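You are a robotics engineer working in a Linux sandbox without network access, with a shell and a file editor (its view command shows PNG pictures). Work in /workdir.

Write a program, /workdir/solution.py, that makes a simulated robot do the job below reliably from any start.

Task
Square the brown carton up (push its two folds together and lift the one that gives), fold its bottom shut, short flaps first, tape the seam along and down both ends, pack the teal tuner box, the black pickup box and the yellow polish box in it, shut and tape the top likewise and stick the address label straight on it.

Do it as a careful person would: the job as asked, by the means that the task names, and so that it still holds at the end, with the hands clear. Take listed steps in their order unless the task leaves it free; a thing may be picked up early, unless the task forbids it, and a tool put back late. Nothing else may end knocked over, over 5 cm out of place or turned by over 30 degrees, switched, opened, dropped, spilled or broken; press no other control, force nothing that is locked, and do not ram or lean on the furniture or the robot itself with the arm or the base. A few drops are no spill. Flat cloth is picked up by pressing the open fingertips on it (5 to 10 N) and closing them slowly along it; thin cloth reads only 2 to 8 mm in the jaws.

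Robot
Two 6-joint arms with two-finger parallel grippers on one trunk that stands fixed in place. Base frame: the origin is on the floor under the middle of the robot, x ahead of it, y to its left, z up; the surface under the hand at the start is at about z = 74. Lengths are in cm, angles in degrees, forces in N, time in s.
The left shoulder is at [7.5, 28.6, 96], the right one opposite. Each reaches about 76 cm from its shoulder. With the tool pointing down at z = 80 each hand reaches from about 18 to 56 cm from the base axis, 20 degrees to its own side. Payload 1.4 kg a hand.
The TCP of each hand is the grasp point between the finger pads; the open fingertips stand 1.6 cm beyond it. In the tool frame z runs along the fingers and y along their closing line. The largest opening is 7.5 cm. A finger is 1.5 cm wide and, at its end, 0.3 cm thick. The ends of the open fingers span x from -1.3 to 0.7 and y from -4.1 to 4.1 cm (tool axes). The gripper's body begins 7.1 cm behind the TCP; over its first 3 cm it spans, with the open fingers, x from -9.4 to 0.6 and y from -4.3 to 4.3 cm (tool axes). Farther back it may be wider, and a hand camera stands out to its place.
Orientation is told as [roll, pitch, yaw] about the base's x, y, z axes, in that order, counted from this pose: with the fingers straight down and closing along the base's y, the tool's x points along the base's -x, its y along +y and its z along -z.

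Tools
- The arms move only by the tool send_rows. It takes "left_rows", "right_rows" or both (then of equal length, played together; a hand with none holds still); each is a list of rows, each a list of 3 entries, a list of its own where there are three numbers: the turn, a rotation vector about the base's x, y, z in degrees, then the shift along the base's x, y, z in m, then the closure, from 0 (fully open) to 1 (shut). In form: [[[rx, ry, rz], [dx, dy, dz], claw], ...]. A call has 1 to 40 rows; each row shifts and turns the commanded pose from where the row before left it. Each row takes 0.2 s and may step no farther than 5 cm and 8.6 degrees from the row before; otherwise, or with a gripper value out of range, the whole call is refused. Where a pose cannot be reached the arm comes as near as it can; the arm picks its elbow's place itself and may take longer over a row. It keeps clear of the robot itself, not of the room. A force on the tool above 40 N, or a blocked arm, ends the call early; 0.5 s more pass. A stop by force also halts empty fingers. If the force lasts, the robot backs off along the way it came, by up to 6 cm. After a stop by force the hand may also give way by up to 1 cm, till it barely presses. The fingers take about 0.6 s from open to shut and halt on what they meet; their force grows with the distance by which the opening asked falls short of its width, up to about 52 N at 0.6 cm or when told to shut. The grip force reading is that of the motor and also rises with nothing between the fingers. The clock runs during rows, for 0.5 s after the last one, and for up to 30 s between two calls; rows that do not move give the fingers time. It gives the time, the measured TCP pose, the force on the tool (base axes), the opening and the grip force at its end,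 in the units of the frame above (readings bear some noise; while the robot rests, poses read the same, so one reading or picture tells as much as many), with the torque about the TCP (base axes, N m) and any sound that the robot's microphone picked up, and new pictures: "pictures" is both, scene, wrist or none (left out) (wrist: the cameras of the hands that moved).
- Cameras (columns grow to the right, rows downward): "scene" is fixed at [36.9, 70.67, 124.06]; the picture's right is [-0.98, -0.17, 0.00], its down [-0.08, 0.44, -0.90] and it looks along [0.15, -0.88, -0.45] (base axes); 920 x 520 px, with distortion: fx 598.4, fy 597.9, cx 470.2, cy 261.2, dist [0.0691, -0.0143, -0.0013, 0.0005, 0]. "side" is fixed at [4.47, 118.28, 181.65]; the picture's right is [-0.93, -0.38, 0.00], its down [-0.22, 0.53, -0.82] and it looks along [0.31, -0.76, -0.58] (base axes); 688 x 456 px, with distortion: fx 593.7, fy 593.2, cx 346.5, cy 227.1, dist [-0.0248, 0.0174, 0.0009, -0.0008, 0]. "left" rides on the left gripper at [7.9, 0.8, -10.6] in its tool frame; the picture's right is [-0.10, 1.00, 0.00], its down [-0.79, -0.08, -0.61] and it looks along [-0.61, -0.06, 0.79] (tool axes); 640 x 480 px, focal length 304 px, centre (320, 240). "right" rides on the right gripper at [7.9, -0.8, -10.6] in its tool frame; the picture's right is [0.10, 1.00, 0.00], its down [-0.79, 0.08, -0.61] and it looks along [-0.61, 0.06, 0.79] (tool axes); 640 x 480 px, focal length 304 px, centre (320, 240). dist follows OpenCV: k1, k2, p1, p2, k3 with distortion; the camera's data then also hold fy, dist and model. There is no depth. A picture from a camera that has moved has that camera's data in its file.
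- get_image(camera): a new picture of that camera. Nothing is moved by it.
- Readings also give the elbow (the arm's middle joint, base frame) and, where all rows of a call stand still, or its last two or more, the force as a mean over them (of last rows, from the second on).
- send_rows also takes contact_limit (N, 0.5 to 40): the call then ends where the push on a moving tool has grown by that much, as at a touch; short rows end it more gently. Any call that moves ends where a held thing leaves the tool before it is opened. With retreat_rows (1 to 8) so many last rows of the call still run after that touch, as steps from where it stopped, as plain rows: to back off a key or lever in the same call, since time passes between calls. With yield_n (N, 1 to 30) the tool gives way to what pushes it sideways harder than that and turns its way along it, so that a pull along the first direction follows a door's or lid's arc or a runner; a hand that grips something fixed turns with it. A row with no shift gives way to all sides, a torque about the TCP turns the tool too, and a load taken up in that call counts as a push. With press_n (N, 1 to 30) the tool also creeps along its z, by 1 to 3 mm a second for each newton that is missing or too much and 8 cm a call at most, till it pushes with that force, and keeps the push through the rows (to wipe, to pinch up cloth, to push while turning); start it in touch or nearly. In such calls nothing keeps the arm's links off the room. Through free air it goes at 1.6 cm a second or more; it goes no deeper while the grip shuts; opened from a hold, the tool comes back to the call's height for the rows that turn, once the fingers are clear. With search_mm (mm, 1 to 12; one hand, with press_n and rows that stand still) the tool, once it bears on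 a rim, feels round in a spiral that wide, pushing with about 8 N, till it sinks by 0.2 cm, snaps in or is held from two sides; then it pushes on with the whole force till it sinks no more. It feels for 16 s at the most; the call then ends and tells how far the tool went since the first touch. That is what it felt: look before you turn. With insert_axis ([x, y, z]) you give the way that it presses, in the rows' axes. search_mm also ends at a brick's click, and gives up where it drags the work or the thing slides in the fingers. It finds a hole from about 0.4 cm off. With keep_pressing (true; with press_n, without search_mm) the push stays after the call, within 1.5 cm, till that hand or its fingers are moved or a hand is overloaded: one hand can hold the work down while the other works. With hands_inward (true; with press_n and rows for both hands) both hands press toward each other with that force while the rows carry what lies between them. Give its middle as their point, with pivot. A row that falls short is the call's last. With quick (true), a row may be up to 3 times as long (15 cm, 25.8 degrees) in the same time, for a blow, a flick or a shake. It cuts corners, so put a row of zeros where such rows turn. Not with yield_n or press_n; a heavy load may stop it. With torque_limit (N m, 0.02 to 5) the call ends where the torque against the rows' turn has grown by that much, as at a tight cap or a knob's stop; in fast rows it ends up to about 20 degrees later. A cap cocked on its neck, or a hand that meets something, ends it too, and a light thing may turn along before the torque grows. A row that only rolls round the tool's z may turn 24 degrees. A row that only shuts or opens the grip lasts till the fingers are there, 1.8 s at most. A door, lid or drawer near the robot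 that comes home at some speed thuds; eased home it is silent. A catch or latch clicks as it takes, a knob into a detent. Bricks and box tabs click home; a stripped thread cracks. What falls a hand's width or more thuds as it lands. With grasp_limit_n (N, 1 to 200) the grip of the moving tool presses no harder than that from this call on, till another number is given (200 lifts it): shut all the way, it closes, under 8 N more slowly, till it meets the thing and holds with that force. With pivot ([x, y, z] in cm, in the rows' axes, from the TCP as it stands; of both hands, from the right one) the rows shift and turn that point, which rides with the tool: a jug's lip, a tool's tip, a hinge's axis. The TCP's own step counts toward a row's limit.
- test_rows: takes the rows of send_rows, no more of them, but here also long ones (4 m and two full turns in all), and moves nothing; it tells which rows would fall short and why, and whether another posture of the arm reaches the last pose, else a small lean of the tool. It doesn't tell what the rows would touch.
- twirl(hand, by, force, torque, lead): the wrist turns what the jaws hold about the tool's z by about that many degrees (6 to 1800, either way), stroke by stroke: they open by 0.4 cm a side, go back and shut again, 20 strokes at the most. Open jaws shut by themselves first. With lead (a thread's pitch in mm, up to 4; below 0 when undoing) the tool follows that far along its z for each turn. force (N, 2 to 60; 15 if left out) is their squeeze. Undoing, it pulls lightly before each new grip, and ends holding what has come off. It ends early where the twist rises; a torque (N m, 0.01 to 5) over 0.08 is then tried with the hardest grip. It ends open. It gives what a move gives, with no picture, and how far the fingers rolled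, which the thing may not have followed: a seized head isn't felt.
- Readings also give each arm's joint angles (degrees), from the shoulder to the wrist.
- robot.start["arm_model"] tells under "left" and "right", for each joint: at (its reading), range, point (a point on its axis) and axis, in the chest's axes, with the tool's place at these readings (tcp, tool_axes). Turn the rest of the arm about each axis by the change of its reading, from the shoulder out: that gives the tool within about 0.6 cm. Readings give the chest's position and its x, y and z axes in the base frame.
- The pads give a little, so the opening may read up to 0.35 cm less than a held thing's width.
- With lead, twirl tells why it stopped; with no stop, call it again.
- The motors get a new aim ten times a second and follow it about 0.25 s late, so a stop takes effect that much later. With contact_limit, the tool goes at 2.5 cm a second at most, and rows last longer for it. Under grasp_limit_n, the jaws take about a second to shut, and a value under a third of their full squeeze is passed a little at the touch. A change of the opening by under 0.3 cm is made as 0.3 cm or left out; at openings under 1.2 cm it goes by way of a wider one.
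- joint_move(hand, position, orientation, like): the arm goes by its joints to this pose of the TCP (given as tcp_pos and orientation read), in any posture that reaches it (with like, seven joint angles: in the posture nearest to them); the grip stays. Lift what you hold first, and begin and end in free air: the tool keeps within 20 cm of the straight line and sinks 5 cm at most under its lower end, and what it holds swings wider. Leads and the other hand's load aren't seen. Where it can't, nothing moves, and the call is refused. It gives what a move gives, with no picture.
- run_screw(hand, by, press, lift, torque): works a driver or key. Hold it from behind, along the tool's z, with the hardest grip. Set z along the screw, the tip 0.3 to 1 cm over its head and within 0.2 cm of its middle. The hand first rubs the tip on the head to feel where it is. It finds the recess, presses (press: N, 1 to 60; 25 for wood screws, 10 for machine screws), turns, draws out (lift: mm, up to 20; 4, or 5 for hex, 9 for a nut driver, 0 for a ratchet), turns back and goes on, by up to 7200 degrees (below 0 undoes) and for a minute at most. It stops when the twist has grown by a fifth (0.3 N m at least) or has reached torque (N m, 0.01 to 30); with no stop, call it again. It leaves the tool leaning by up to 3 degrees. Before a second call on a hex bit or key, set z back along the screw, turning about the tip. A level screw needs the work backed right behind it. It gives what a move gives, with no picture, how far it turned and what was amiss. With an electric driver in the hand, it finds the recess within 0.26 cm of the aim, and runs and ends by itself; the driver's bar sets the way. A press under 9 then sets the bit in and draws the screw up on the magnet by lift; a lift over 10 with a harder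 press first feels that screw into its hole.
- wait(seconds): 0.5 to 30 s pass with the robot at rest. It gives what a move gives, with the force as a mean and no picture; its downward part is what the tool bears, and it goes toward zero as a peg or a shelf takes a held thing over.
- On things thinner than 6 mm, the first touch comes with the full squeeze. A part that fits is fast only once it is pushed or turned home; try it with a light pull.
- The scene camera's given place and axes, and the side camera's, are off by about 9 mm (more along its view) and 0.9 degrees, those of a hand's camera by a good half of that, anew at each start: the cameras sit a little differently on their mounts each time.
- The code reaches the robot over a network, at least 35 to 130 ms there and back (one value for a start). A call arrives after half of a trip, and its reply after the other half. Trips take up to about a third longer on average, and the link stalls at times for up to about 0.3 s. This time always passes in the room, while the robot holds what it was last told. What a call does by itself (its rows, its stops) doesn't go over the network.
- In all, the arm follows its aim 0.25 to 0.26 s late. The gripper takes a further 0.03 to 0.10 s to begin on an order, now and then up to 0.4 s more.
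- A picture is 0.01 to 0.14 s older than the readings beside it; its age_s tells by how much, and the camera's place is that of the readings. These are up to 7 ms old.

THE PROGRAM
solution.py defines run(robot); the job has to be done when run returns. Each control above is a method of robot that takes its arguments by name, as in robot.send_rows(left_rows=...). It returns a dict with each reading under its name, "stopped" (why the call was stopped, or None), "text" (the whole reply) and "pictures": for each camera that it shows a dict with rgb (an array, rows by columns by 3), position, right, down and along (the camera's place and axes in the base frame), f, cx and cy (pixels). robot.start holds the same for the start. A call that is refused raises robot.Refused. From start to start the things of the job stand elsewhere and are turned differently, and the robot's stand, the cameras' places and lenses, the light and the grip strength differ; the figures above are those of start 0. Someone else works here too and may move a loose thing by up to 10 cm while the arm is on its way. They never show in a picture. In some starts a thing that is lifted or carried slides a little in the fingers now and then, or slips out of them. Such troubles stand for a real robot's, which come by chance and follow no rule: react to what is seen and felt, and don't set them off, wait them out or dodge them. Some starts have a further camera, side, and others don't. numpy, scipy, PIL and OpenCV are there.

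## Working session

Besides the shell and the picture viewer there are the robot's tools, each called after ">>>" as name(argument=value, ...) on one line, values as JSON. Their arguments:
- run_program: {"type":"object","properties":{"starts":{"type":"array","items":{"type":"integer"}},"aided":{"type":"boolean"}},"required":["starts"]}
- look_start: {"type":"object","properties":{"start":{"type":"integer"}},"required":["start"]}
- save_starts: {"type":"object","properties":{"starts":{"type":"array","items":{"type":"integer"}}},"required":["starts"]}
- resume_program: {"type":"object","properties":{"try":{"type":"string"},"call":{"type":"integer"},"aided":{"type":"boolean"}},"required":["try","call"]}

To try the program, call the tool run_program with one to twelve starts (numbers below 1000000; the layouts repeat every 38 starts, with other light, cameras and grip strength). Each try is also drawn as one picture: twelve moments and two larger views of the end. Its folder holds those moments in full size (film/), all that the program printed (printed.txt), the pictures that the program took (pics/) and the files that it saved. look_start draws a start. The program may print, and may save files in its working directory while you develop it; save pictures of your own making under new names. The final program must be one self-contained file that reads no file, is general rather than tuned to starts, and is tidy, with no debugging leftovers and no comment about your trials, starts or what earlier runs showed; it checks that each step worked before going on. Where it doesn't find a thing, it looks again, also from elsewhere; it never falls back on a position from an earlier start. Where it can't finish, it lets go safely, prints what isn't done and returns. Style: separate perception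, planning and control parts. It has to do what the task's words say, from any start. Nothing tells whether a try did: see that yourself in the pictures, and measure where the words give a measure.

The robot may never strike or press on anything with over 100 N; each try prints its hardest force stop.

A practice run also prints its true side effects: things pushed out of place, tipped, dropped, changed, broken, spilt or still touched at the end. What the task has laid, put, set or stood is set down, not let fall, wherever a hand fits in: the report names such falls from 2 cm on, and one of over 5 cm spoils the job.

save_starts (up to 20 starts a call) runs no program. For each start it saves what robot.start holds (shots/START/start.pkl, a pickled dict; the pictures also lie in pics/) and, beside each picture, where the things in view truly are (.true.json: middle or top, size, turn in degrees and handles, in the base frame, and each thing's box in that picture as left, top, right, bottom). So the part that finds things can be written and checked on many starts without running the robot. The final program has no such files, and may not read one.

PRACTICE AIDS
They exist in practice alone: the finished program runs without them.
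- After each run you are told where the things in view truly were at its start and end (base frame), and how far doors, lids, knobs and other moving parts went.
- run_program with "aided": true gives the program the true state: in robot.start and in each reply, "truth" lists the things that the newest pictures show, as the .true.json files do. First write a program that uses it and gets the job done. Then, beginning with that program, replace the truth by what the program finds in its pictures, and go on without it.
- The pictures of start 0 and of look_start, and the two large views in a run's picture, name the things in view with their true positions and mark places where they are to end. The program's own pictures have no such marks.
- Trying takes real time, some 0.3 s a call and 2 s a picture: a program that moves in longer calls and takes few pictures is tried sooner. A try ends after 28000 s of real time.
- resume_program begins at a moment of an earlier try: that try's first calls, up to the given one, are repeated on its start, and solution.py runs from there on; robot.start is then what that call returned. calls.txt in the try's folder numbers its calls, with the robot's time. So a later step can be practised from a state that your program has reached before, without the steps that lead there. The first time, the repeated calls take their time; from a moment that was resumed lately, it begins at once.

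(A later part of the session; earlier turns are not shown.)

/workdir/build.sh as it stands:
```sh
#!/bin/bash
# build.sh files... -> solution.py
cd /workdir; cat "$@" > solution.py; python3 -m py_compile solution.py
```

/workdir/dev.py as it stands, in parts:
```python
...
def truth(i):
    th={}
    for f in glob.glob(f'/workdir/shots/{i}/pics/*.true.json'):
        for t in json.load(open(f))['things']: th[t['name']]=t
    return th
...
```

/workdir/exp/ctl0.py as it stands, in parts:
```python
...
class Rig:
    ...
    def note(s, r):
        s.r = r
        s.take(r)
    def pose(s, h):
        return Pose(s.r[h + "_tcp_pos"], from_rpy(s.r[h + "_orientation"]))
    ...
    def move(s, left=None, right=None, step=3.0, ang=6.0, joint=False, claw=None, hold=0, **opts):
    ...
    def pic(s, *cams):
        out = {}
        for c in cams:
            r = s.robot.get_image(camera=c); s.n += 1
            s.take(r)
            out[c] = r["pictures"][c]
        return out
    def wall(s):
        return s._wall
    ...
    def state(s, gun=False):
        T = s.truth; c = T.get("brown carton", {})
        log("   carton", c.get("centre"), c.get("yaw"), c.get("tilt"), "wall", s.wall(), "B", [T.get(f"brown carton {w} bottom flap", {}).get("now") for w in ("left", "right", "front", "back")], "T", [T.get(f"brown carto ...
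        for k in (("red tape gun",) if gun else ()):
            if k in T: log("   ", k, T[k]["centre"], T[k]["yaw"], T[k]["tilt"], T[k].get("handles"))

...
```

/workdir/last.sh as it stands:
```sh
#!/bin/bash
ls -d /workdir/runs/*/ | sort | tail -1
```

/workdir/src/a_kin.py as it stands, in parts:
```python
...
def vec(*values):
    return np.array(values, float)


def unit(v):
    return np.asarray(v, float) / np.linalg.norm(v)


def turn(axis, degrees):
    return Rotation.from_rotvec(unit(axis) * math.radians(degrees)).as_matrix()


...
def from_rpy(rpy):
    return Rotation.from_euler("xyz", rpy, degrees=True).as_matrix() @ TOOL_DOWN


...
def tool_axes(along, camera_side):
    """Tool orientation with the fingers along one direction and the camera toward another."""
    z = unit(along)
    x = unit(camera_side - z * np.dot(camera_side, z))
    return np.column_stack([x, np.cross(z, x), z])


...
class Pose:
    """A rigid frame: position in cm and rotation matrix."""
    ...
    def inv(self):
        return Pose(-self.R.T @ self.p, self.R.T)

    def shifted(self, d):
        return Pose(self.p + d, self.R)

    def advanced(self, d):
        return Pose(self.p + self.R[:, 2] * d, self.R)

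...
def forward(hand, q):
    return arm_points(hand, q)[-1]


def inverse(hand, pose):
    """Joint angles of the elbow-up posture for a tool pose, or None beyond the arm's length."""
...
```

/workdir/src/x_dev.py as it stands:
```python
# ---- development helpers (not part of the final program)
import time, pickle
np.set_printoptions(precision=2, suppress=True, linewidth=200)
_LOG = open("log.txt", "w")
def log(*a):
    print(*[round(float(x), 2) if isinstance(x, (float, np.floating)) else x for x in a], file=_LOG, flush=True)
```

>>> run_program(starts=[35], aided=true)

```text
start 35: the program ran to its end; ended at 156 s after 110 calls; force stops 0; side effects: none; picture: runs/014_start35/film.png
truly, at the start (base frame, cm): brown carton middle [46.5, 5.5, 74.2], turned -90.0 degrees; teal tuner box middle [42.6, -37.8, 76.0], turned 83.0 degrees; brown carton inside top [42.0, 5.5, 82.3], turned -90.0 degrees; black pickup box middle [34.5, -32.0, 75.7], turned -90.0 degrees; yellow polish box middle [48.4, -27.3, 75.7], turned 3.0 degrees; address label middle [63.5, -33.0, 81.5], turned -90.0 degrees; brown carton front bottom flap middle [37.4, 5.5, 74.2], turned to 0.0 degrees (shut 90.0, open 0.0); brown carton left bottom flap middle [37.8, 8.5, 74.8], turned to 0.0 degrees (shut 90.0, open 0.0); brown carton back bottom flap middle [37.4, -10.5, 75.1], turned to 0.0 degrees (shut 90.0, open 0.0); brown carton left wall middle [46.5, 8.5, 74.8], turned to 2.0 degrees (shut 90.0, open 0.0); brown carton back wall middle [46.5, -10.5, 75.1], turned to 178.0 degrees (shut 90.0, open 0.0); brown carton back top flap middle [55.6, -10.5, 75.1], turned to 0.0 degrees (shut 90.0, open 0.0); brown carton left top flap middle [55.2, 8.5, 74.8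], turned to 0.0 degrees (shut 90.0, open 0.0); brown carton front top flap middle [55.6, 5.5, 74.2], turned to 0.0 degrees (shut 90.0, open 0.0); red tape gun middle [48.9, 27.2, 76.9], turned 5.0 degrees; label feeder middle [66.1, -33.0, 77.7], turned -90.0 degrees
truly, at the end (base frame, cm): brown carton middle [46.5, 5.3, 74.2], turned -90.0 degrees; teal tuner box middle [42.6, -37.8, 76.0], turned 83.0 degrees; brown carton inside top [42.0, 5.3, 82.3], turned -90.0 degrees; black pickup box middle [34.5, -32.0, 75.7], turned -90.0 degrees; yellow polish box middle [48.4, -27.3, 75.7], turned 4.0 degrees; address label middle [63.5, -33.0, 81.5], turned -90.0 degrees; brown carton left wall middle [46.5, 8.3, 74.8], turned to 2.0 degrees (shut 90.0, open 0.0); brown carton right wall middle [46.5, -13.7, 74.5], turned to 2.0 degrees (shut 90.0, open 0.0); red tape gun middle [48.9, 27.2, 76.9], turned 5.0 degrees; brown carton left bottom flap middle [37.7, 8.3, 74.8], turned to 0.0 degrees (shut 90.0, open 0.0); brown carton left top flap middle [55.2, 8.3, 74.8], turned to 0.0 degrees (shut 90.0, open 0.0); brown carton back wall middle [46.5, -10.7, 75.1], turned to 178.0 degrees (shut 90.0, open 0.0); brown carton right bottom flap middle [37.8, -13.7, 74.5], turned to -0.0 degrees (shut 90.0, open 0.0); brown carton front bottom flap middle [37.4, 5.3, 74.2], turned to 0.0 degrees (shut 90.0, open 0.0); brown carton front top flap middle [55.6, 5.3, 74.2], turned to 0.0 degrees (shut 90.0, open 0.0); brown carton back top flap middle [55.7, -10.7, 75.1], turned to 0.0 degrees (shut 90.0, open 0.0)
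truly, parts that move: brown carton front bottom flap turns from 90 (shut) to 0 (open) degrees: 0 at the start, 0 to 0 on the way, 0 at the end; brown carton left bottom flap turns from 90 (shut) to 0 (open) degrees: 0 at the start, 0 to 0 on the way, 0 at the end; brown carton back bottom flap turns from 90 (shut) to 0 (open) degrees: 0 at the start, 0 to 0 on the way, 0 at the end; brown carton left wall turns from 90 (shut) to 0 (open) degrees: 2 at the start, 2 to 2 on the way, 2 at the end; brown carton back wall turns from 90 (shut) to 0 (open) degrees: 178 at the start, 178 to 178 on the way, 178 at the end; brown carton back top flap turns from 90 (shut) to 0 (open) degrees: 0 at the start, 0 to 0 on the way, 0 at the end; brown carton left top flap turns from 90 (shut) to 0 (open) degrees: 0 at the start, 0 to 0 on the way, 0 at the end; brown carton front top flap turns from 90 (shut) to 0 (open) degrees: 0 at the start, 0 to 0 on the way, 0 at the end
```

```bash
cd /workdir; cut -c1-170 $(./last.sh)/log.txt | sed 's/B \[.*//' | grep -B1 -E "carton|==|z0|contact" | grep -v '^--' | tail -60
```

```text
z0 {'left': np.float64(0.8100000000000023), 'right': np.float64(0.8200000000000074)}
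== 1.0
#11 t14.1  r at [ 46.35 -21.89  77.05] [31.  0.  0.] err [-0.15 -0.72 -0.11] [-1.8  0.1  0.3] F [1.6, -6.5, 2.9] gap 0.0 
contact 26.68
#13 t17.6  r at [ 46.47 -20.3   80.44] [38.  0. -0.] err [-0.03 -0.11 -0.28] [-0.3  0.2  0. ] F [-0.3, -0.8, -0.3] gap 0.0 
   carton [46.5, 5.5, 74.2] -90.0 0 wall 2.0 
#16 t19.6  r at [ 46.43 -18.45  81.69] [44.  0.  0.] err [-0.07 -0.1  -0.32] [-0.4  0.1  0. ] F [4.5, -1.1, -1.1] gap 0.0 
   carton [46.5, 5.5, 74.2] -90.0 0 wall 2.0 
#17 t21.6  r at [ 46.35 -16.62  83.4 ] [49.  0.  0.] err [-0.15 -0.11 -0.16] [-0.6 -0.   0.3] F [3.6, -1.0, -1.0] gap 0.0 
   carton [46.5, 5.5, 74.2] -90.0 0 wall 2.0 
#18 t23.7  r at [ 46.44 -14.8   85.1 ] [55.  0. -0.] err [-0.06 -0.13 -0.29] [-0.5  0.1  0. ] F [3.1, -1.0, -0.8] gap 0.0 
   carton [46.5, 5.5, 74.2] -90.0 0 wall 2.0 
#21 t30.4  r at [ 46.63 -23.36  77.27] [33.  0. -0.] err [0.13 0.21 0.11] [ 0.3 -0.  -0.1] F [-2.3, 0.3, 0.1] gap 0.0 
== 1.15
#33 t43.5  r at [ 46.34 -18.08  77.31] [33.  0.  0.] err [-0.16  0.09 -0.  ] [0.4 0.3 0.1] F [3.8, -1.7, -2.1] gap 0.0 
contact 22.84
#35 t47.4  r at [ 46.58 -16.44  80.68] [38. -0.  0.] err [ 0.08 -0.09 -0.19] [-0.4 -0.2 -0. ] F [0.3, -0.7, -2.1] gap 0.0 
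   carton [46.5, 5.5, 74.2] -90.0 0 wall 2.0 
#38 t49.5  r at [ 46.53 -14.62  82.03] [44.  0.  0.] err [ 0.03 -0.11 -0.13] [-0.6 -0.   0.4] F [-1.4, -1.6, 0.6] gap 0.0 
   carton [46.5, 5.5, 74.2] -90.0 0 wall 2.0 
#39 t51.4  r at [ 46.57 -12.72  83.56] [49. -0.  0.] err [ 0.07 -0.05 -0.15] [-0.5 -0.1  0.2] F [1.8, -1.1, -0.7] gap 0.0 
   carton [46.5, 5.5, 74.2] -90.0 0 wall 2.0 
#40 t53.6  r at [ 46.48 -10.94  85.37] [55.  0.  0.] err [-0.02 -0.11 -0.17] [-0.5  0.1  0.2] F [2.9, -0.4, -0.9] gap 0.0 
   carton [46.5, 5.5, 74.2] -90.0 0 wall 2.0 
#43 t61.8  r at [ 46.68 -23.21  77.4 ] [33.  0. -0.] err [0.18 0.36 0.09] [ 0.4 -0.  -0.1] F [-3.7, 0.9, 1.5] gap 0.0 
== 1.3
#55 t75.2  r at [ 46.36 -17.88  77.4 ] [34.  0.  0.] err [-0.14  0.29 -0.06] [0.5 0.3 0.1] F [-2.1, -0.7, 0.3] gap 0.0 
contact 22.87
#57 t79.1  r at [ 46.47 -16.25  80.73] [38.  0. -0.] err [-0.03  0.13 -0.29] [-0.5  0.  -0.1] F [-0.6, 0.1, -2.2] gap 0.0 
   carton [46.5, 5.4, 74.2] -90.0 0 wall 2.0 
#60 t81.2  r at [ 46.46 -14.51  82.11] [43.  0.  0.] err [-0.04  0.03 -0.2 ] [-0.8 -0.   0.3] F [-2.5, 0.5, 0.0] gap 0.0 
   carton [46.5, 5.4, 74.2] -90.0 0 wall 2.0 
#61 t83.2  r at [ 46.49 -12.56  83.55] [49. -0.  0.] err [-0.01  0.14 -0.31] [-0.5 -0.1  0.2] F [3.7, -0.1, -1.4] gap 0.0 
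   carton [46.5, 5.4, 74.2] -90.0 0 wall 2.0 
#62 t85.3  r at [ 46.47 -10.84  85.32] [55. -0.  0.] err [-0.03  0.02 -0.37] [-0.5 -0.   0.3] F [4.2, -0.7, -0.9] gap 0.0 
   carton [46.5, 5.4, 74.2] -90.0 0 wall 2.0 
#65 t93.6  r at [ 46.54 -23.19  77.47] [33. -0. -0.] err [0.04 0.38 0.01] [ 0.1 -0.1 -0.3] F [-4.4, 1.4, 0.8] gap 0.0 
== 1.45
#77 t106.7  r at [ 46.44 -17.81  77.53] [33.  0.  0.] err [-0.06  0.36 -0.08] [0.3 0.3 0.2] F [-1.3, 0.0, -0.4] gap 0.0 
contact 22.83
#79 t110.6  r at [ 46.39 -16.22  80.84] [38. -0. -0.] err [-0.11  0.12 -0.33] [-0.4 -0.1 -0.1] F [1.3, 0.9, -1.0] gap 0.0 
   carton [46.5, 5.4, 74.2] -90.0 0 wall 2.0 
#82 t112.7  r at [ 46.44 -14.31  82.15] [44.  0.  0.] err [-0.06  0.19 -0.31] [-0.6 -0.   0.2] F [3.8, -0.2, -1.5] gap 0.0 
   carton [46.5, 5.4, 74.2] -90.0 0 wall 2.0 
#83 t114.6  r at [ 46.46 -12.4   83.78] [49.  0. -0.] err [-0.04  0.26 -0.23] [-0.7  0.1 -0.1] F [3.1, 0.7, -1.0] gap 0.0 
   carton [46.5, 5.4, 74.2] -90.0 0 wall 2.0 
#84 t116.8  r at [ 46.49 -10.61  85.6 ] [55.  0. -0.] err [-0.01  0.21 -0.24] [-0.6  0.1 -0.1] F [-0.4, -1.3, -0.5] gap 0.0 
   carton [46.5, 5.4, 74.2] -90.0 0 wall 2.0 
#87 t125.1  r at [ 46.52 -23.12  77.65] [33.  0. -0.] err [0.02 0.45 0.04] [ 0.2 -0.  -0.3] F [-2.6, 1.4, 1.6] gap 0.0 
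== 1.6
#99 t138.2  r at [ 46.3  -17.84  77.6 ] [33.  1.  0.] err [-0.2   0.33 -0.16] [0.4 0.5 0.2] F [-0.4, -0.5, -1.5] gap 0.0 
contact 22.91
#101 t142.1  r at [ 46.5  -16.22  80.94] [38. -0.  0.] err [-0.    0.2  -0.38] [-0.7 -0.1  0.1] F [0.1, -0.9, -1.6] gap 0.0 
   carton [46.5, 5.3, 74.2] -90.0 0 wall 2.0 
#104 t144.1  r at [ 46.34 -14.44  82.3 ] [44.  0.  0.] err [-0.16  0.14 -0.31] [-0.5  0.2  0. ] F [4.5, 0.6, -1.9] gap 0.0 
   carton [46.5, 5.3, 74.2] -90.0 0 wall 2.0 
#105 t146.1  r at [ 46.48 -12.55  83.95] [49.  0.  0.] err [-0.02  0.19 -0.21] [-0.9  0.1  0.1] F [-1.6, -0.5, -0.8] gap 0.0 
   carton [46.5, 5.3, 74.2] -90.0 0 wall 2.0 
#106 t148.2  r at [ 46.4  -10.67  85.72] [55.  0.  0.] err [-0.1   0.23 -0.27] [-0.5 -0.   0.2] F [0.3, -0.2, -1.3] gap 0.0 
   carton [46.5, 5.3, 74.2] -90.0 0 wall 2.0 
```

```bash
cd /workdir; cat >> exp/ctl0.py <<'EOF'

STIFF = vec(330, 380, 400, 20, 14, 14)
def loaded(h, P, F, at=None):
    at = P.advanced(1.6).p if at is None else at
    q = inverse(h, P); loc = P.inv()(at); J = np.zeros((3, 6))
    for i in range(6):
        d = np.zeros(6); d[i] = 0.01
        J[:, i] = (forward(h, q + d)(loc) - forward(h, q)(loc)) / math.radians(0.01) / 100
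    return forward(h, q + np.degrees(J.T @ F / STIFF))
EOF
cat > exp/e8.py <<'EOF'
def run(robot):
    g = Rig(robot)
    def frame():
        c = g.truth["brown carton"]; return Pose(c["centre"][:2] + [74.0], turn(Z, c["yaw"]))
    C = frame(); ex, ey = C.R[:, 0], C.R[:, 1]
    def tip(p, lean=0):
        R = turn(ey, lean) @ tool_axes(-Z, -ey)
        return Pose(p - R[:, 2] * 1.6, R)
    def err(h): return C.R.T @ (g.pose(h).p - g.cmd[h].p)
    LL, RL = -33, 33
    g.move(left=tip(C(-13, 0, 10), LL), right=tip(C(29, 0, 10), RL), claw={"left": 1, "right": 1}, joint=True)
    g.move(left=tip(C(-12.3, 0, 1.5), LL), right=tip(C(28.2, 0, 2), RL))
    for zt in (1.0, 1.2, 1.4):
        log("==", zt)
        C = frame()
        g.move(left=tip(C(-12.0, 0, 0.9), LL), right=tip(C(28.0, 0, zt), RL), step=0.4)
        g.move(left=tip(C(-10.7, 0, 0.8), LL), step=0.3)
        g.move(left=loaded("left", tip(C(-10.7, 0, 0.6), LL), -Z * 8), step=0.3)
        dz = 0
        for x in (27.8, 27.4, 27.0):
            dz -= 0.8 * (C.inv()(g.pose("right").advanced(1.6).p)[2] - zt)
            g.move(right=tip(C(x, 0, zt + dz), RL), step=0.3)
        g.move(right=loaded("right", tip(C(27, 0, zt + dz), RL), -ex * 8), step=0.3, ang=1)
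        P = tip(g.pose("right").advanced(1.6).p, RL)
        g.move(right=loaded("right", P.shifted(Z * 2), -ex * 8), step=0.4, ang=1); g.pic("right", "left"); g.state()
        for F in (15, 22, 30):
            r = g.move(right=loaded("right", P.shifted(Z * 2), -ex * F), step=0.4, ang=1.5, hold=1, pictures="wrist"); g.state()
            if g.wall() > 5 or r["stopped"]: break
        if g.wall() > 5: break
        g.move(right=loaded("right", P.shifted(Z * 2), -ex * 4), step=0.8); g.move(right=P.shifted(ex), step=0.6)
        g.pic("left")
    g.pic("scene")
EOF
./build.sh src/a_kin.py src/x_dev.py exp/ctl0.py exp/e8.py
```

```text
(no output)
```

>>> run_program(starts=[35], aided=true)

```text
start 35: the program ran to its end; ended at 19 s after 15 calls; force stops 0; side effects: post carton is still touched; post carton right is still touched; post carton back is still touched; post carton left is still touched; post gun is still touched; picture: runs/015_start35/film.png
truly, at the start (base frame, cm): brown carton middle [46.5, 5.5, 74.2], turned -90.0 degrees; teal tuner box middle [42.6, -37.8, 76.0], turned 83.0 degrees; brown carton inside top [42.0, 5.5, 82.3], turned -90.0 degrees; black pickup box middle [34.5, -32.0, 75.7], turned -90.0 degrees; yellow polish box middle [48.4, -27.3, 75.7], turned 3.0 degrees; address label middle [63.5, -33.0, 81.5], turned -90.0 degrees; brown carton front bottom flap middle [37.4, 5.5, 74.2], turned to 0.0 degrees (shut 90.0, open 0.0); brown carton left bottom flap middle [37.8, 8.5, 74.8], turned to 0.0 degrees (shut 90.0, open 0.0); brown carton back bottom flap middle [37.4, -10.5, 75.1], turned to 0.0 degrees (shut 90.0, open 0.0); brown carton left wall middle [46.5, 8.5, 74.8], turned to 2.0 degrees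 (shut 90.0, open 0.0); brown carton back wall middle [46.5, -10.5, 75.1], turned to 178.0 degrees (shut 90.0, open 0.0); brown carton back top flap middle [55.6, -10.5, 75.1], turned to 0.0 degrees (shut 90.0, open 0.0); brown carton left top flap middle [55.2, 8.5, 74.8], turned to 0.0 degrees (shut 90.0, open 0.0); brown carton front top flap middle [55.6, 5.5, 74.2], turned to 0.0 degrees (shut 90.0, open 0.0); red tape gun middle [48.9, 27.2, 76.9], turned 5.0 degrees; label feeder middle [66.1, -33.0, 77.7], turned -90.0 degrees
truly, at the end (base frame, cm): brown carton middle [46.6, 6.7, 74.2], turned -90.0 degrees; teal tuner box middle [42.6, -37.8, 76.0], turned 83.0 degrees; brown carton inside top [42.1, 6.7, 82.3], turned -90.0 degrees; black pickup box middle [34.5, -32.0, 75.7], turned -90.0 degrees; yellow polish box middle [48.4, -27.3, 75.7], turned 4.0 degrees; address label middle [63.5, -33.0, 81.5], turned -90.0 degrees; brown carton left wall middle [46.6, 9.9, 76.1], turned to 11.0 degrees (shut 90.0, open 0.0); brown carton right wall middle [46.7, -12.2, 75.7], turned to 11.0 degrees (shut 90.0, open 0.0); red tape gun middle [48.9, 27.5, 76.9], turned 5.0 degrees; brown carton back wall middle [46.7, -9.0, 77.6], turned to 169.0 degrees (shut 90.0, open 0.0); brown carton left bottom flap middle [37.8, 9.8, 76.1], turned to 0.0 degrees (shut 90.0, open 0.0); brown carton left top flap middle [55.3, 9.9, 76.1], turned to 0.0 degrees (shut 90.0, open 0.0); brown carton right bottom flap middle [38.0, -12.3, 75.7], turned to -0.0 degrees (shut 90.0, open 0.0); brown carton front bottom flap middle [37.4, 6.6, 74.2], turned to 0.0 degrees (shut 90.0, open 0.0); brown carton back bottom flap middle [37.5, -9.1, 77.6], turned to 0.0 degrees (shut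 90.0, open 0.0); brown carton front top flap middle [55.7, 6.7, 74.2], turned to 0.0 degrees (shut 90.0, open 0.0)
truly, parts that move: brown carton front bottom flap turns from 90 (shut) to 0 (open) degrees: 0 at the start, 0 to 0 on the way, 0 at the end; brown carton left bottom flap turns from 90 (shut) to 0 (open) degrees: 0 at the start, 0 to 0 on the way, 0 at the end; brown carton back bottom flap turns from 90 (shut) to 0 (open) degrees: 0 at the start, 0 to 0 on the way, 0 at the end; brown carton left wall turns from 90 (shut) to 0 (open) degrees: 2 at the start, 2 to 11 on the way, 11 at the end; brown carton back wall turns from 90 (shut) to 0 (open) degrees: 178 at the start, 169 to 178 on the way, 169 at the end; brown carton back top flap turns from 90 (shut) to 0 (open) degrees: 0 at the start, 0 to 0 on the way, 0 at the end; brown carton left top flap turns from 90 (shut) to 0 (open) degrees: 0 at the start, 0 to 0 on the way, 0 at the end; brown carton front top flap turns from 90 (shut) to 0 (open) degrees: 0 at the start, 0 to 0 on the way, 0 at the end
```

```bash
cd /workdir; cut -c1-150 $(./last.sh)/log.txt | sed 's/B \[.*//' | tail -60
```

```text
#1 t2.8  l at [46.31 19.3  85.48] [-32.   0.   0.] err [-0.19 -0.07  0.14] [0.5 0.  0.2] F [1.1, -0.4, 1.1] gap 0.0 
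#1 t2.8  r at [ 46.44 -24.39  85.31] [33.  0. -0.] err [-0.06 -0.02 -0.03] [-0.5  0.3 -0.1] F [4.5, -0.9, 0.3] gap 0.0 
#2 t4.0  l at [46.41 18.79 76.86] [-33.  -0.  -0.] err [-0.09  0.12  0.02] [ 0.2 -0.1 -0.2] F [-0.8, 0.8, 2.4] gap 0.0 
#2 t4.0  r at [ 46.38 -23.67  77.49] [32. -0.  0.] err [-0.12 -0.1   0.15] [-0.5 -0.3  0.2] F [-2.2, -0.3, 1.2] gap 0.0 
== 1.0
#3 t5.1  l at [46.38 18.54 76.3 ] [-33.   0.  -0.] err [-0.12  0.17  0.06] [ 0.2  0.1 -0.2] F [-3.2, 0.6, 2.6] gap 0.0 
#3 t5.1  r at [ 46.37 -23.32  76.53] [33.  0. -0.] err [-0.13  0.05  0.19] [ 0.   0.1 -0. ] F [-3.3, -0.1, 4.7] gap 0.0 
#4 t6.7  l at [46.42 17.21 76.16] [-33.   0.  -0.] err [-0.08  0.14  0.02] [ 0.1  0.1 -0.2] F [-3.3, 1.5, 2.0] gap 0.0 
#5 t8.2  l at [46.5  17.61 75.59] [-31.  -0.  -0.] err [-0.07 -0.33  0.64] [-1.4  0.3  0.2] F [3.8, 1.0, 7.7] gap 0.0 
#6 t9.0  r at [ 46.41 -23.14  76.42] [33.  0. -0.] err [-0.09  0.03  0.22] [ 0.1  0.2 -0.1] F [-1.3, -0.1, 2.4] gap 0.0 
#7 t9.9  r at [ 46.45 -22.69  76.25] [33. -0.  0.] err [-0.05  0.08  0.11] [ 0.1 -0.2  0.2] F [1.7, -0.6, 1.2] gap 0.0 
#8 t10.9  r at [ 46.41 -22.38  76.25] [33. -0.  0.] err [-0.09 -0.01  0.04] [ 0.1 -0.1  0.2] F [2.0, -1.4, -0.5] gap 0.0 
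#9 t13.1  r at [ 46.44 -21.83  76.44] [34.  0.  0.] err [ 0.04 -1.13 -0.67] [-3.8 -0.6  0.5] F [0.5, -4.1, -0.3] gap 0.0 
#10 t14.8  r at [ 46.47 -21.4   78.49] [34.  0.  0.] err [ 0.14 -1.26 -0.87] [-3.7 -0.8  0.6] F [1.0, -6.6, -2.0] gap 0.0 
   carton [46.6, 6.2, 74.7] -90.0 3 wall 2.0 
#13 t16.7  r at [ 46.44 -20.98  78.81] [35.  0. -0.] err [ 0.21 -2.22 -1.43] [-7.5 -1.3  0.8] F [-3.2, -9.6, -0.1] gap 0.0 
   carton [46.6, 6.5, 74.7] -90.0 3 wall 2.8 
#14 t18.5  r at [ 46.47 -20.43  79.17] [37.  0. -0.] err [ 0.36 -2.98 -2.04] [-10.   -2.2   1.1] F [2.1, -13.7, 0.6] gap 0.0 
   carton [46.6, 6.7, 74.2] -90.0 0 wall 11.0 
```

```bash
cd /workdir
cat > exp/e9.py <<'EOF'
def run(robot):
    g = Rig(robot)
    C = Pose((46.6, 6.7, 74.0), turn(Z, -90)); ex, ey = C.R[:, 0], C.R[:, 1]
    def tip(p, lean=0):
        R = turn(ey, lean) @ tool_axes(-Z, -ey)
        return Pose(p - R[:, 2] * 1.6, R)
    g.cmd["left"] = Pose((46.57, 17.94, 74.95), from_rpy([-29.6, -0.3, -0.2])); g.cmd["right"] = Pose((46.11, -17.45, 81.21), from_rpy([47, 2.2, -1.1]))
    def at(ph, s, ll, rl, r=15.5, lz=1.0):
        a = math.radians(ph)
        return tip(C(-11 + s - 0.35 * math.sin(a), 0, lz), ll), tip(C(11 + s + r * math.cos(a) + 0.3 * math.sin(a), 0, 0.35 + r * math.sin(a)), rl)
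    for ph, s, ll, rl in [(20, 0, -33, 35), (35, 1, -33, 35), (50, 4, -33, 33), (65, 8, -35, 33), (80, 12, -40, 33), (95, 16, -45, 33)]:
        l, r = at(ph, s, ll, rl, r=15.2)
        g.move(left=l, right=r, step=1.0, pictures="wrist"); g.state()
    g.move(left=tip(C(-6, 0, 6), -45), step=2)
    g.move(left=tip(C(-20, 0, 20), -20), step=3)
    for ph in (110, 125, 140, 150, 160):
        g.move(right=at(ph, 16, 0, 30 - (ph - 95) * 0.2, r=14.5)[1], step=1.0, pictures="wrist"); g.state()
    g.move(right=[at(ph, 16, 0, 30, r=14.5)[1] for ph in (150, 135, 120, 105, 90, 75, 60)], step=1.5, pictures="scene"); g.state()
    robot.wait(seconds=3)
    g.pic("scene"); g.state()
EOF
./build.sh src/a_kin.py src/x_dev.py exp/ctl0.py exp/e9.py; cat runs/015_start35/calls.txt | tail -4
```

```text
12 15.0 s get_image
13 16.7 s send_rows
14 18.5 s send_rows
15 18.5 s get_image
```

>>> resume_program(try="runs/015_start35", call=14, aided=true)

```text
start 35: the program ran to its end; ended at 45 s after 16 calls; force stops 2, the hardest at 40 N; side effects: none; picture: runs/016_start35/film.png
truly, at the start (base frame, cm): brown carton middle [46.5, 5.5, 74.2], turned -90.0 degrees; teal tuner box middle [42.6, -37.8, 76.0], turned 83.0 degrees; brown carton inside top [42.0, 5.5, 82.3], turned -90.0 degrees; black pickup box middle [34.5, -32.0, 75.7], turned -90.0 degrees; yellow polish box middle [48.4, -27.3, 75.7], turned 3.0 degrees; address label middle [63.5, -33.0, 81.5], turned -90.0 degrees; brown carton front bottom flap middle [37.4, 5.5, 74.2], turned to 0.0 degrees (shut 90.0, open 0.0); brown carton left bottom flap middle [37.8, 8.5, 74.8], turned to 0.0 degrees (shut 90.0, open 0.0); brown carton back bottom flap middle [37.4, -10.5, 75.1],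 turned to 0.0 degrees (shut 90.0, open 0.0); brown carton left wall middle [46.5, 8.5, 74.8], turned to 2.0 degrees (shut 90.0, open 0.0); brown carton back wall middle [46.5, -10.5, 75.1], turned to 178.0 degrees (shut 90.0, open 0.0); brown carton back top flap middle [55.6, -10.5, 75.1], turned to 0.0 degrees (shut 90.0, open 0.0); brown carton left top flap middle [55.2, 8.5, 74.8], turned to 0.0 degrees (shut 90.0, open 0.0); brown carton front top flap middle [55.6, 5.5, 74.2], turned to 0.0 degrees (shut 90.0, open 0.0); red tape gun middle [48.9, 27.2, 76.9], turned 5.0 degrees; label feeder middle [66.1, -33.0, 77.7], turned -90.0 degrees
truly, at the end (base frame, cm): brown carton middle [46.4, 1.6, 74.2], turned -89.0 degrees; teal tuner box middle [42.6, -37.8, 76.0], turned 83.0 degrees; brown carton inside top [41.9, 1.5, 82.3], turned -89.0 degrees; black pickup box middle [34.5, -32.0, 75.7], turned -90.0 degrees; yellow polish box middle [48.4, -27.4, 75.7], turned 2.0 degrees; address label middle [63.5, -33.0, 81.5], turned -90.0 degrees; brown carton right wall middle [46.7, -17.4, 74.5], turned to 2.0 degrees (shut 90.0, open 0.0); brown carton back wall middle [46.7, -14.4, 75.1], turned to 178.0 degrees (shut 90.0, open 0.0); red tape gun middle [48.9, 28.1, 76.9], turned 6.0 degrees; brown carton right bottom flap middle [38.0, -17.5, 74.5], turned to -0.0 degrees (shut 90.0, open 0.0); brown carton right top flap middle [55.5, -17.2, 74.5], turned to -0.0 degrees (shut 90.0, open 0.0); brown carton back bottom flap middle [37.6, -14.5, 75.1], turned to 0.4 degrees (shut 90.0, open 0.0); brown carton back top flap middle [55.8, -14.2, 75.1], turned to 0.4 degrees (shut 90.0, open 0.0); label feeder middle [66.1, -33.0, 77.7], turned -90.0 degrees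; wound coil middle [49.0, 43.0, 74.7], turned -90.0 degrees; grey bar magnet middle [42.5, 43.5, 74.4], turned -90.0 degrees
truly, parts that move: brown carton front bottom flap turns from 90 (shut) to 0 (open) degrees: 0 at the start, 0 to 0.1 on the way, 0 at the end; brown carton left bottom flap turns from 90 (shut) to 0 (open) degrees: 0 at the start, 0 to 0.3 on the way, 0.3 at the end; brown carton back bottom flap turns from 90 (shut) to 0 (open) degrees: 0 at the start, 0 to 0.4 on the way, 0.4 at the end; brown carton left wall turns from 90 (shut) to 0 (open) degrees: 2 at the start, 2 to 11 on the way, 2 at the end; brown carton back wall turns from 90 (shut) to 0 (open) degrees: 178 at the start, 169 to 178 on the way, 178 at the end; brown carton back top flap turns from 90 (shut) to 0 (open) degrees: 0 at the start, 0 to 0.4 on the way, 0.4 at the end; brown carton left top flap turns from 90 (shut) to 0 (open) degrees: 0 at the start, 0 to 0.3 on the way, 0.3 at the end; brown carton front top flap turns from 90 (shut) to 0 (open) degrees: 0 at the start, 0 to 0 on the way, 0 at the end
```

```bash
cd /workdir; cut -c1-150 $(./last.sh)/log.txt | sed 's/B \[.*//' | tail -60
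```

```text
#1 t19.7  l at [46.65 19.24 76.06] [-31.  -1.  -0.] err [ 0.05  0.55 -0.28] [ 1.8 -0.6 -0.4] F [-2.2, 0.8, -0.2] gap 0.0 
#1 t19.7  r at [ 46.68 -20.01  80.48] [34. -0.  1.] err [ 0.08 -0.41 -0.38] [-1.1 -0.1  0.9] F [0.7, -2.5, -2.3] gap 0.0 
   carton [46.7, 7.6, 75.3] -90.0 4 wall 5.5 
#2 t21.0  l at [46.47 18.82 75.8 ] [-30.  -1.  -1.] err [-0.13  1.05 -0.54] [ 2.9 -0.6 -0.9] F [1.2, 4.8, -1.4] gap 0.0 
#2 t21.0  r at [ 46.62 -19.61  83.85] [33.  0.  1.] err [ 0.02 -0.77 -0.53] [-2.1  0.1  0.7] F [-2.6, -4.2, 0.2] gap 0.0 
   carton [46.6, 7.4, 76.1] -90.0 9 wall 5.5 
#3 t22.2  l at [46.41 16.88 75.62] [-28.  -0.  -1.] err [-0.19  2.04 -0.72] [ 5.1 -0.4 -0.9] F [-0.7, 11.8, 3.2] gap 0.0 
#3 t22.2  r at [ 46.68 -20.47  86.67] [29.  0.  1.] err [ 0.08 -1.3  -0.67] [-3.8 -0.   0.7] F [0.5, -6.1, -1.3] gap 0.0 
   carton [46.6, 5.8, 76.8] -89.0 14 wall 5.5 
#4 t23.6  l at [46.44 14.72 75.46] [-25.  -0.  -1.] err [-0.16  3.79 -0.85] [ 9.7 -0.5 -0.8] F [3.3, 22.8, 15.9] gap 0.0 
#4 t23.6  r at [ 46.6  -21.49  88.63] [28.  0.  1.] err [-0.   -1.62 -0.84] [-5.2  0.3  0.6] F [0.0, -6.5, 2.2] gap 0.0 
   carton [46.5, 4.1, 77.2] -90.0 16 wall 8.2 
#5 t24.7  l at [46.59 14.01 75.45] [-25.  -1.  -0.] err [-0.01  6.94 -0.78] [14.6 -1.3 -0.3] F [4.3, -3.1, 1.1] gap 0.0 stopped in row 3 (left hand): 
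#5 t24.7  r at [ 46.6  -22.54  88.74] [25. -0.  1.] err [-0.   -2.43 -1.92] [-8.1 -0.1  0.7] F [2.0, -2.8, 0.0] gap 0.0 stopped in row 3 (left hand): 
     ['stopped in row 3 (left hand): the force on the tool passed its limit at 40 N (the readings are from after the stop); the commanded pose is now 
   carton [46.6, 3.1, 77.4] -90.0 17 wall 6.4 
#6 t26.6  l at [46.61 14.12 75.47] [-23.  -1.  -1.] err [ 0.01 10.94 -0.66] [21.9 -1.4 -1.1] F [2.1, 3.2, 4.6] gap 0.0 stopped in row 7 (left hand): t
#6 t26.6  r at [ 46.56 -22.6   89.25] [25. -0.  1.] err [-0.04 -2.45 -1.58] [-8.  -0.4  0.8] F [1.2, -0.2, 1.1] gap 0.0 stopped in row 7 (left hand): 
     ['stopped in row 7 (left hand): the force on the tool passed its limit at 40 N (the readings are from after the stop); the commanded pose is now 
   carton [46.6, 2.6, 74.3] -90.0 0 wall 2.0 
#7 t28.0  l at [46.43 13.24 80.8 ] [-46.   1.  -0.] err [-0.17 -0.59 -0.33] [-1.3  0.7 -0.1] F [-3.2, -0.3, 0.2] gap 0.0 
#8 t29.9  l at [46.54 26.51 95.33] [-22.   0.   1.] err [-0.06 -0.74 -0.17] [-1.8  0.5  0.5] F [-5.9, 0.1, -1.4] gap 0.0 
#9 t31.9  r at [ 46.53 -16.27  89.42] [28.  0.  0.] err [-0.07  0.08  0.02] [ 0.7  0.1 -0. ] F [-2.7, -0.5, -1.0] gap 0.0 
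   carton [46.4, 1.6, 74.2] -89.0 0 wall 2.0 
#10 t33.2  r at [ 46.54 -12.67  87.8 ] [25.  0.  0.] err [-0.06  0.21  0.11] [1.4 0.1 0.3] F [-5.1, -0.9, 0.2] gap 0.0 
   carton [46.4, 1.6, 74.2] -89.0 0 wall 2.0 
#11 t34.6  r at [46.46 -9.67 85.35] [23.  0.  0.] err [-0.14  0.29  0.19] [1.5 0.2 0.1] F [0.1, -0.5, 1.0] gap 0.0 
   carton [46.4, 1.6, 74.2] -89.0 0 wall 2.0 
#12 t35.7  r at [46.43 -8.13 83.34] [20.  0.  0.] err [-0.17  0.28  0.23] [1.4 0.  0.4] F [-4.2, -2.3, -0.5] gap 0.0 
   carton [46.4, 1.6, 74.2] -89.0 0 wall 2.0 
#13 t36.9  r at [46.41 -6.83 81.05] [18.  0.  0.] err [-0.19  0.41  0.21] [ 1.4  0.3 -0. ] F [-1.7, -1.3, 1.4] gap 0.0 
   carton [46.4, 1.6, 74.2] -89.0 0 wall 2.0 
#14 t41.8  r at [ 46.68 -28.48  88.34] [30.  0. -0.] err [0.08 0.13 0.05] [ 0.5 -0.  -0.3] F [-6.5, 1.6, -1.0] gap 0.0 
   carton [46.4, 1.6, 74.2] -89.0 0 wall 2.0 
   carton [46.4, 1.6, 74.2] -89.0 0 wall 2.0 
```

```bash
cd /workdir; cat > exp/e9.py <<'EOF'
def run(robot):
    g = Rig(robot)
    C = Pose((46.6, 6.7, 74.0), turn(Z, -90)); ex, ey = C.R[:, 0], C.R[:, 1]
    def tip(p, lean=0):
        R = turn(ey, lean) @ tool_axes(-Z, -ey)
        return Pose(p - R[:, 2] * 1.6, R)
    g.cmd["left"] = Pose((46.57, 17.94, 74.95), from_rpy([-29.6, -0.3, -0.2])); g.cmd["right"] = Pose((46.11, -17.45, 81.21), from_rpy([47, 2.2, -1.1]))
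    def at(ph, s, rl, r=15.5, F=0):
        a = math.radians(ph)
        p = C(11 + s + r * math.cos(a) + 0.3 * math.sin(a), 0, 0.35 + r * math.sin(a))
        return loaded("right", tip(p, rl), unit(C(-11 + s, 0, 0) - p) * F)
    for ph, F in [(20, 18), (32, 12), (45, 6), (60, 3)]:
        g.move(right=at(ph, 0, 35, 15.5, F), step=0.8, pictures="wrist"); g.state()
    g.move(left=tip(C(-11.3, 0, 2.0), -33), step=0.8, pictures="wrist"); g.state()
    for ph, s, ll, rl in [(70, 5, -35, 33), (82, 10, -40, 33), (95, 15, -45, 33)]:
        g.move(left=tip(C(-11.3 + s + 2 / math.tan(math.radians(ph)), 0, 2), ll), right=at(ph, s, rl, 15.2, 2), step=1.0, pictures="wrist"); g.state()
    g.move(left=tip(C(-6, 0, 9), -45), step=2)
    g.move(left=tip(C(-20, 0, 20), -20), step=3)
    for ph in (110, 125, 140, 150, 160):
        g.move(right=at(ph, 15, 30 - (ph - 95) * 0.2, r=14.5), step=1.0, pictures="wrist"); g.state()
    g.move(right=[at(ph, 15, 30, r=14.5) for ph in (150, 135, 120, 105, 90, 75, 60)], step=1.5, pictures="scene"); g.state()
    robot.wait(seconds=3)
    g.pic("scene"); g.state()
EOF
./build.sh src/a_kin.py src/x_dev.py exp/ctl0.py exp/e9.py
```

```text
(no output)
```

>>> resume_program(try="runs/015_start35", call=14, aided=true)

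```text
start 35: the program ran to its end; ended at 48 s after 18 calls; force stops 0; side effects: none; picture: runs/017_start35/film.png
truly, at the start (base frame, cm): brown carton middle [46.5, 5.5, 74.2], turned -90.0 degrees; teal tuner box middle [42.6, -37.8, 76.0], turned 83.0 degrees; brown carton inside top [42.0, 5.5, 82.3], turned -90.0 degrees; black pickup box middle [34.5, -32.0, 75.7], turned -90.0 degrees; yellow polish box middle [48.4, -27.3, 75.7], turned 3.0 degrees; address label middle [63.5, -33.0, 81.5], turned -90.0 degrees; brown carton front bottom flap middle [37.4, 5.5, 74.2], turned to 0.0 degrees (shut 90.0, open 0.0); brown carton left bottom flap middle [37.8, 8.5, 74.8], turned to 0.0 degrees (shut 90.0, open 0.0); brown carton back bottom flap middle [37.4, -10.5, 75.1], turned to 0.0 degrees (shut 90.0, open 0.0); brown carton left wall middle [46.5, 8.5, 74.8], turned to 2.0 degrees (shut 90.0, open 0.0); brown carton back wall middle [46.5, -10.5, 75.1], turned to 178.0 degrees (shut 90.0, open 0.0); brown carton back top flap middle [55.6, -10.5, 75.1], turned to 0.0 degrees (shut 90.0, open 0.0); brown carton left top flap middle [55.2, 8.5, 74.8], turned to 0.0 degrees (shut 90.0, open 0.0); brown carton front top flap middle [55.6, 5.5, 74.2], turned to 0.0 degrees (shut 90.0, open 0.0); red tape gun middle [48.9, 27.2, 76.9], turned 5.0 degrees; label feeder middle [66.1, -33.0, 77.7], turned -90.0 degrees
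truly, at the end (base frame, cm): brown carton middle [45.9, 18.4, 74.2], turned -89.0 degrees; teal tuner box middle [42.6, -37.8, 76.0], turned 83.0 degrees; brown carton inside top [41.4, 18.3, 82.3], turned -89.0 degrees; black pickup box middle [34.5, -32.0, 75.7], turned -90.0 degrees; yellow polish box middle [48.4, -27.3, 75.7], turned 4.0 degrees; address label middle [63.5, -33.0, 81.5], turned -90.0 degrees; brown carton left wall middle [45.8, 22.4, 78.4], turned to 28.7 degrees (shut 90.0, open 0.0); brown carton left top flap middle [54.5, 22.6, 78.3], turned to 0.9 degrees (shut 90.0, open 0.0); brown carton left bottom flap middle [37.0, 22.2, 78.4], turned to 0.1 degrees (shut 90.0, open 0.0); red tape gun middle [49.0, 33.3, 76.9], turned 8.0 degrees; label feeder middle [66.1, -33.0, 77.7], turned -90.0 degrees; brown carton front top flap middle [55.0, 18.6, 74.2], turned to 0.0 degrees (shut 90.0, open 0.0); brown carton front bottom flap middle [36.7, 18.2, 74.2], turned to 0.1 degrees (shut 90.0, open 0.0); brown carton back wall middle [46.2, 4.3, 82.2], turned to 151.3 degrees (shut 90.0, open 0.0); wound coil middle [48.7, 43.9, 74.7], turned -94.0 degrees; brown carton back top flap middle [55.3, 4.6, 82.2], turned to 0.0 degrees (shut 90.0, open 0.0)
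truly, parts that move: brown carton front bottom flap turns from 90 (shut) to 0 (open) degrees: 0 at the start, 0 to 0.1 on the way, 0.1 at the end; brown carton left bottom flap turns from 90 (shut) to 0 (open) degrees: 0 at the start, 0 to 0.1 on the way, 0.1 at the end; brown carton back bottom flap turns from 90 (shut) to 0 (open) degrees: 0 at the start, 0 to 0 on the way, 0 at the end; brown carton left wall turns from 90 (shut) to 0 (open) degrees: 2 at the start, 2 to 100.2 on the way, 28.7 at the end; brown carton back wall turns from 90 (shut) to 0 (open) degrees: 178 at the start, 79.8 to 178 on the way, 151.3 at the end; brown carton back top flap turns from 90 (shut) to 0 (open) degrees: 0 at the start, 0 to 0 on the way, 0 at the end; brown carton left top flap turns from 90 (shut) to 0 (open) degrees: 0 at the start, 0 to 0.9 on the way, 0.9 at the end; brown carton front top flap turns from 90 (shut) to 0 (open) degrees: 0 at the start, 0 to 0 on the way, 0 at the end
```

```bash
cd /workdir; cut -c1-150 $(./last.sh)/log.txt | sed 's/B \[.*//' | tail -60
```

```text
#1 t19.7  r at [ 46.67 -19.59  80.88] [35.  0.  1.] err [ 0.3  -2.87 -1.86] [-9.2 -1.2  1. ] F [-0.9, -14.6, 0.9] gap 0.0 
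   carton [46.6, 7.1, 74.2] -89.0 0 wall 17.4 
#2 t20.8  r at [ 46.69 -18.49  83.76] [35.  0.  1.] err [ 0.21 -1.96 -1.08] [-5.9 -0.5  0.9] F [-0.8, -10.2, 1.7] gap 0.0 
   carton [46.6, 7.1, 74.2] -89.0 0 wall 28.6 
#3 t22.0  r at [ 46.66 -16.7   86.52] [34.  0.  0.] err [ 0.1  -1.22 -0.47] [-3.2 -0.2  0.4] F [1.4, -7.5, 3.8] gap 0.0 
   carton [46.6, 7.1, 74.2] -89.0 0 wall 40.7 
#4 t23.6  r at [ 46.59 -13.89  89.07] [34.  0.  0.] err [ 0.   -1.06 -0.14] [-2.3  0.2  0. ] F [-0.3, -8.5, 6.4] gap 0.0 
   carton [46.6, 7.0, 74.2] -89.0 0 wall 54.5 
#5 t24.9  l at [46.61 19.64 76.74] [-31.  -0.  -0.] err [ 0.01  0.77 -0.6 ] [ 2.4 -0.5 -0.4] F [-1.1, 2.6, -2.3] gap 0.0 
   carton [46.7, 7.9, 75.0] -90.0 3 wall 54.7 
#6 t26.7  l at [46.47 14.91 76.38] [-30.  -1.  -1.] err [-0.13  1.72 -0.93] [ 4.9 -0.7 -0.8] F [-0.4, 8.3, 0.5] gap 0.0 
#6 t26.7  r at [ 46.49 -15.94  90.11] [33.  1. -0.] err [-0.11 -0.55  0.07] [-1.2  1.2 -0.4] F [-1.7, -4.4, 4.8] gap 0.0 
   carton [46.5, 3.4, 74.7] -90.0 3 wall 64.0 
#7 t28.2  l at [46.51 10.78 75.89] [-33.  -1.  -1.] err [-0.09  2.03 -1.34] [ 6.5 -1.1 -0.5] F [-1.6, 7.5, 0.5] gap 0.0 
#7 t28.2  r at [ 46.36 -17.85  91.14] [33.  1. -1.] err [-0.25 -0.51  0.36] [-0.9  1.3 -0.7] F [3.2, -4.9, 8.1] gap 0.0 
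   carton [46.5, -0.8, 74.5] -90.0 2 wall 72.3 
#8 t29.8  l at [46.64  5.62 76.05] [-40.  -1.  -0.] err [ 0.04  1.31 -1.08] [ 4.5 -0.9 -0.1] F [-3.5, 6.7, 0.0] gap 0.0 
#8 t29.8  r at [ 46.19 -18.4   91.98] [36.  2. -1.] err [-0.42  0.53  1.13] [ 2.6  2.  -1.2] F [0.5, -1.9, 9.8] gap 0.0 
   carton [46.4, -6.2, 74.7] -91.0 3 wall 92.0 
#9 t31.6  l at [46.57 13.9  83.77] [-45.  -0.   0.] err [-0.03  0.07 -0.36] [ 0.4 -0.2  0.1] F [-0.7, 0.0, -1.4] gap 0.0 
#10 t33.5  l at [46.49 27.03 95.34] [-20.  -0.  -0.] err [-0.11 -0.22 -0.16] [-0.5 -0.4 -0.1] F [-4.6, -0.4, -2.0] gap 0.0 
#11 t34.9  r at [ 46.35 -14.65  90.39] [30.  1. -1.] err [-0.25  0.7   0.99] [ 2.9  1.4 -0.7] F [-0.1, -0.2, 1.2] gap 0.0 
   carton [46.5, -4.9, 74.2] -91.0 0 wall 100.2 
#12 t36.3  r at [ 46.65 -12.02  87.96] [24.  1.  0.] err [ 0.05 -0.14  0.27] [-0.   0.5  0.1] F [-1.2, -1.2, -0.3] gap 0.0 
   carton [45.9, 8.7, 74.2] -88.0 0 wall 54.9 
#13 t37.6  r at [46.59 -9.35 85.41] [20.  0.  0.] err [-0.01 -0.39  0.25] [-0.6  0.3  0.3] F [-0.8, -2.3, 2.6] gap 0.0 
   carton [45.6, 13.0, 74.2] -87.0 0 wall 45.9 
#14 t38.8  r at [46.5  -7.83 83.24] [18.  1.  0.] err [-0.1  -0.42  0.13] [-0.6  0.7  0.3] F [-1.8, -3.3, 2.1] gap 0.0 
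   carton [45.8, 15.9, 74.2] -88.0 0 wall 38.2 
#15 t40.0  r at [46.53 -6.71 81.08] [16.  1.  0.] err [-0.07 -0.47  0.24] [-1.   0.7  0. ] F [-6.1, -4.7, 1.5] gap 0.0 
   carton [45.9, 18.4, 74.2] -89.0 0 wall 29.0 
#16 t44.8  r at [ 46.8  -27.58  88.38] [29.  0. -0.] err [0.2  0.03 0.09] [-0.9  0.3 -0.4] F [-6.1, 1.2, -1.3] gap 0.0 
   carton [45.9, 18.4, 74.2] -89.0 0 wall 28.7 
   carton [45.9, 18.4, 74.2] -89.0 0 wall 28.7 
```

```bash
cd /workdir; sed -n 15,24p runs/017_start35/calls.txt; cat > exp/e10.py <<'EOF'
def run(robot):
    g = Rig(robot)
    C = Pose((46.6, 6.7, 74.0), turn(Z, -90)); ex, ey = C.R[:, 0], C.R[:, 1]
    def tip(p, lean=0):
        R = turn(ey, lean) @ tool_axes(-Z, -ey)
        return Pose(p - R[:, 2] * 1.6, R)
    g.cmd["left"] = Pose((46.6, 4.31, 77.13), from_rpy([-45, 0, 0])); g.cmd["right"] = Pose((46.61, -18.93, 90.85), from_rpy([33.4, 0, 0.2]))
    for k in range(3):
        r = robot.wait(seconds=20); g.note(r); log(r["left_force"], r["right_force"]); g.pic("scene"); g.state()
    for k in range(7):
        g.move(left=g.cmd["left"].shifted(-ex * 2.0), step=0.7, pictures="scene"); g.state()
    g.move(right=g.cmd["right"].shifted(Z * 5), pictures="scene"); g.state()
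    robot.wait(seconds=20); g.pic("scene"); g.state()
EOF
./build.sh src/a_kin.py src/x_dev.py exp/ctl0.py exp/e10.py
```

```text
15 19.7 s send_rows
16 20.8 s send_rows
17 22.0 s send_rows
18 23.6 s send_rows
19 24.9 s send_rows
20 26.7 s send_rows
21 28.2 s send_rows
22 29.8 s send_rows
23 31.6 s send_rows
24 33.5 s send_rows
```

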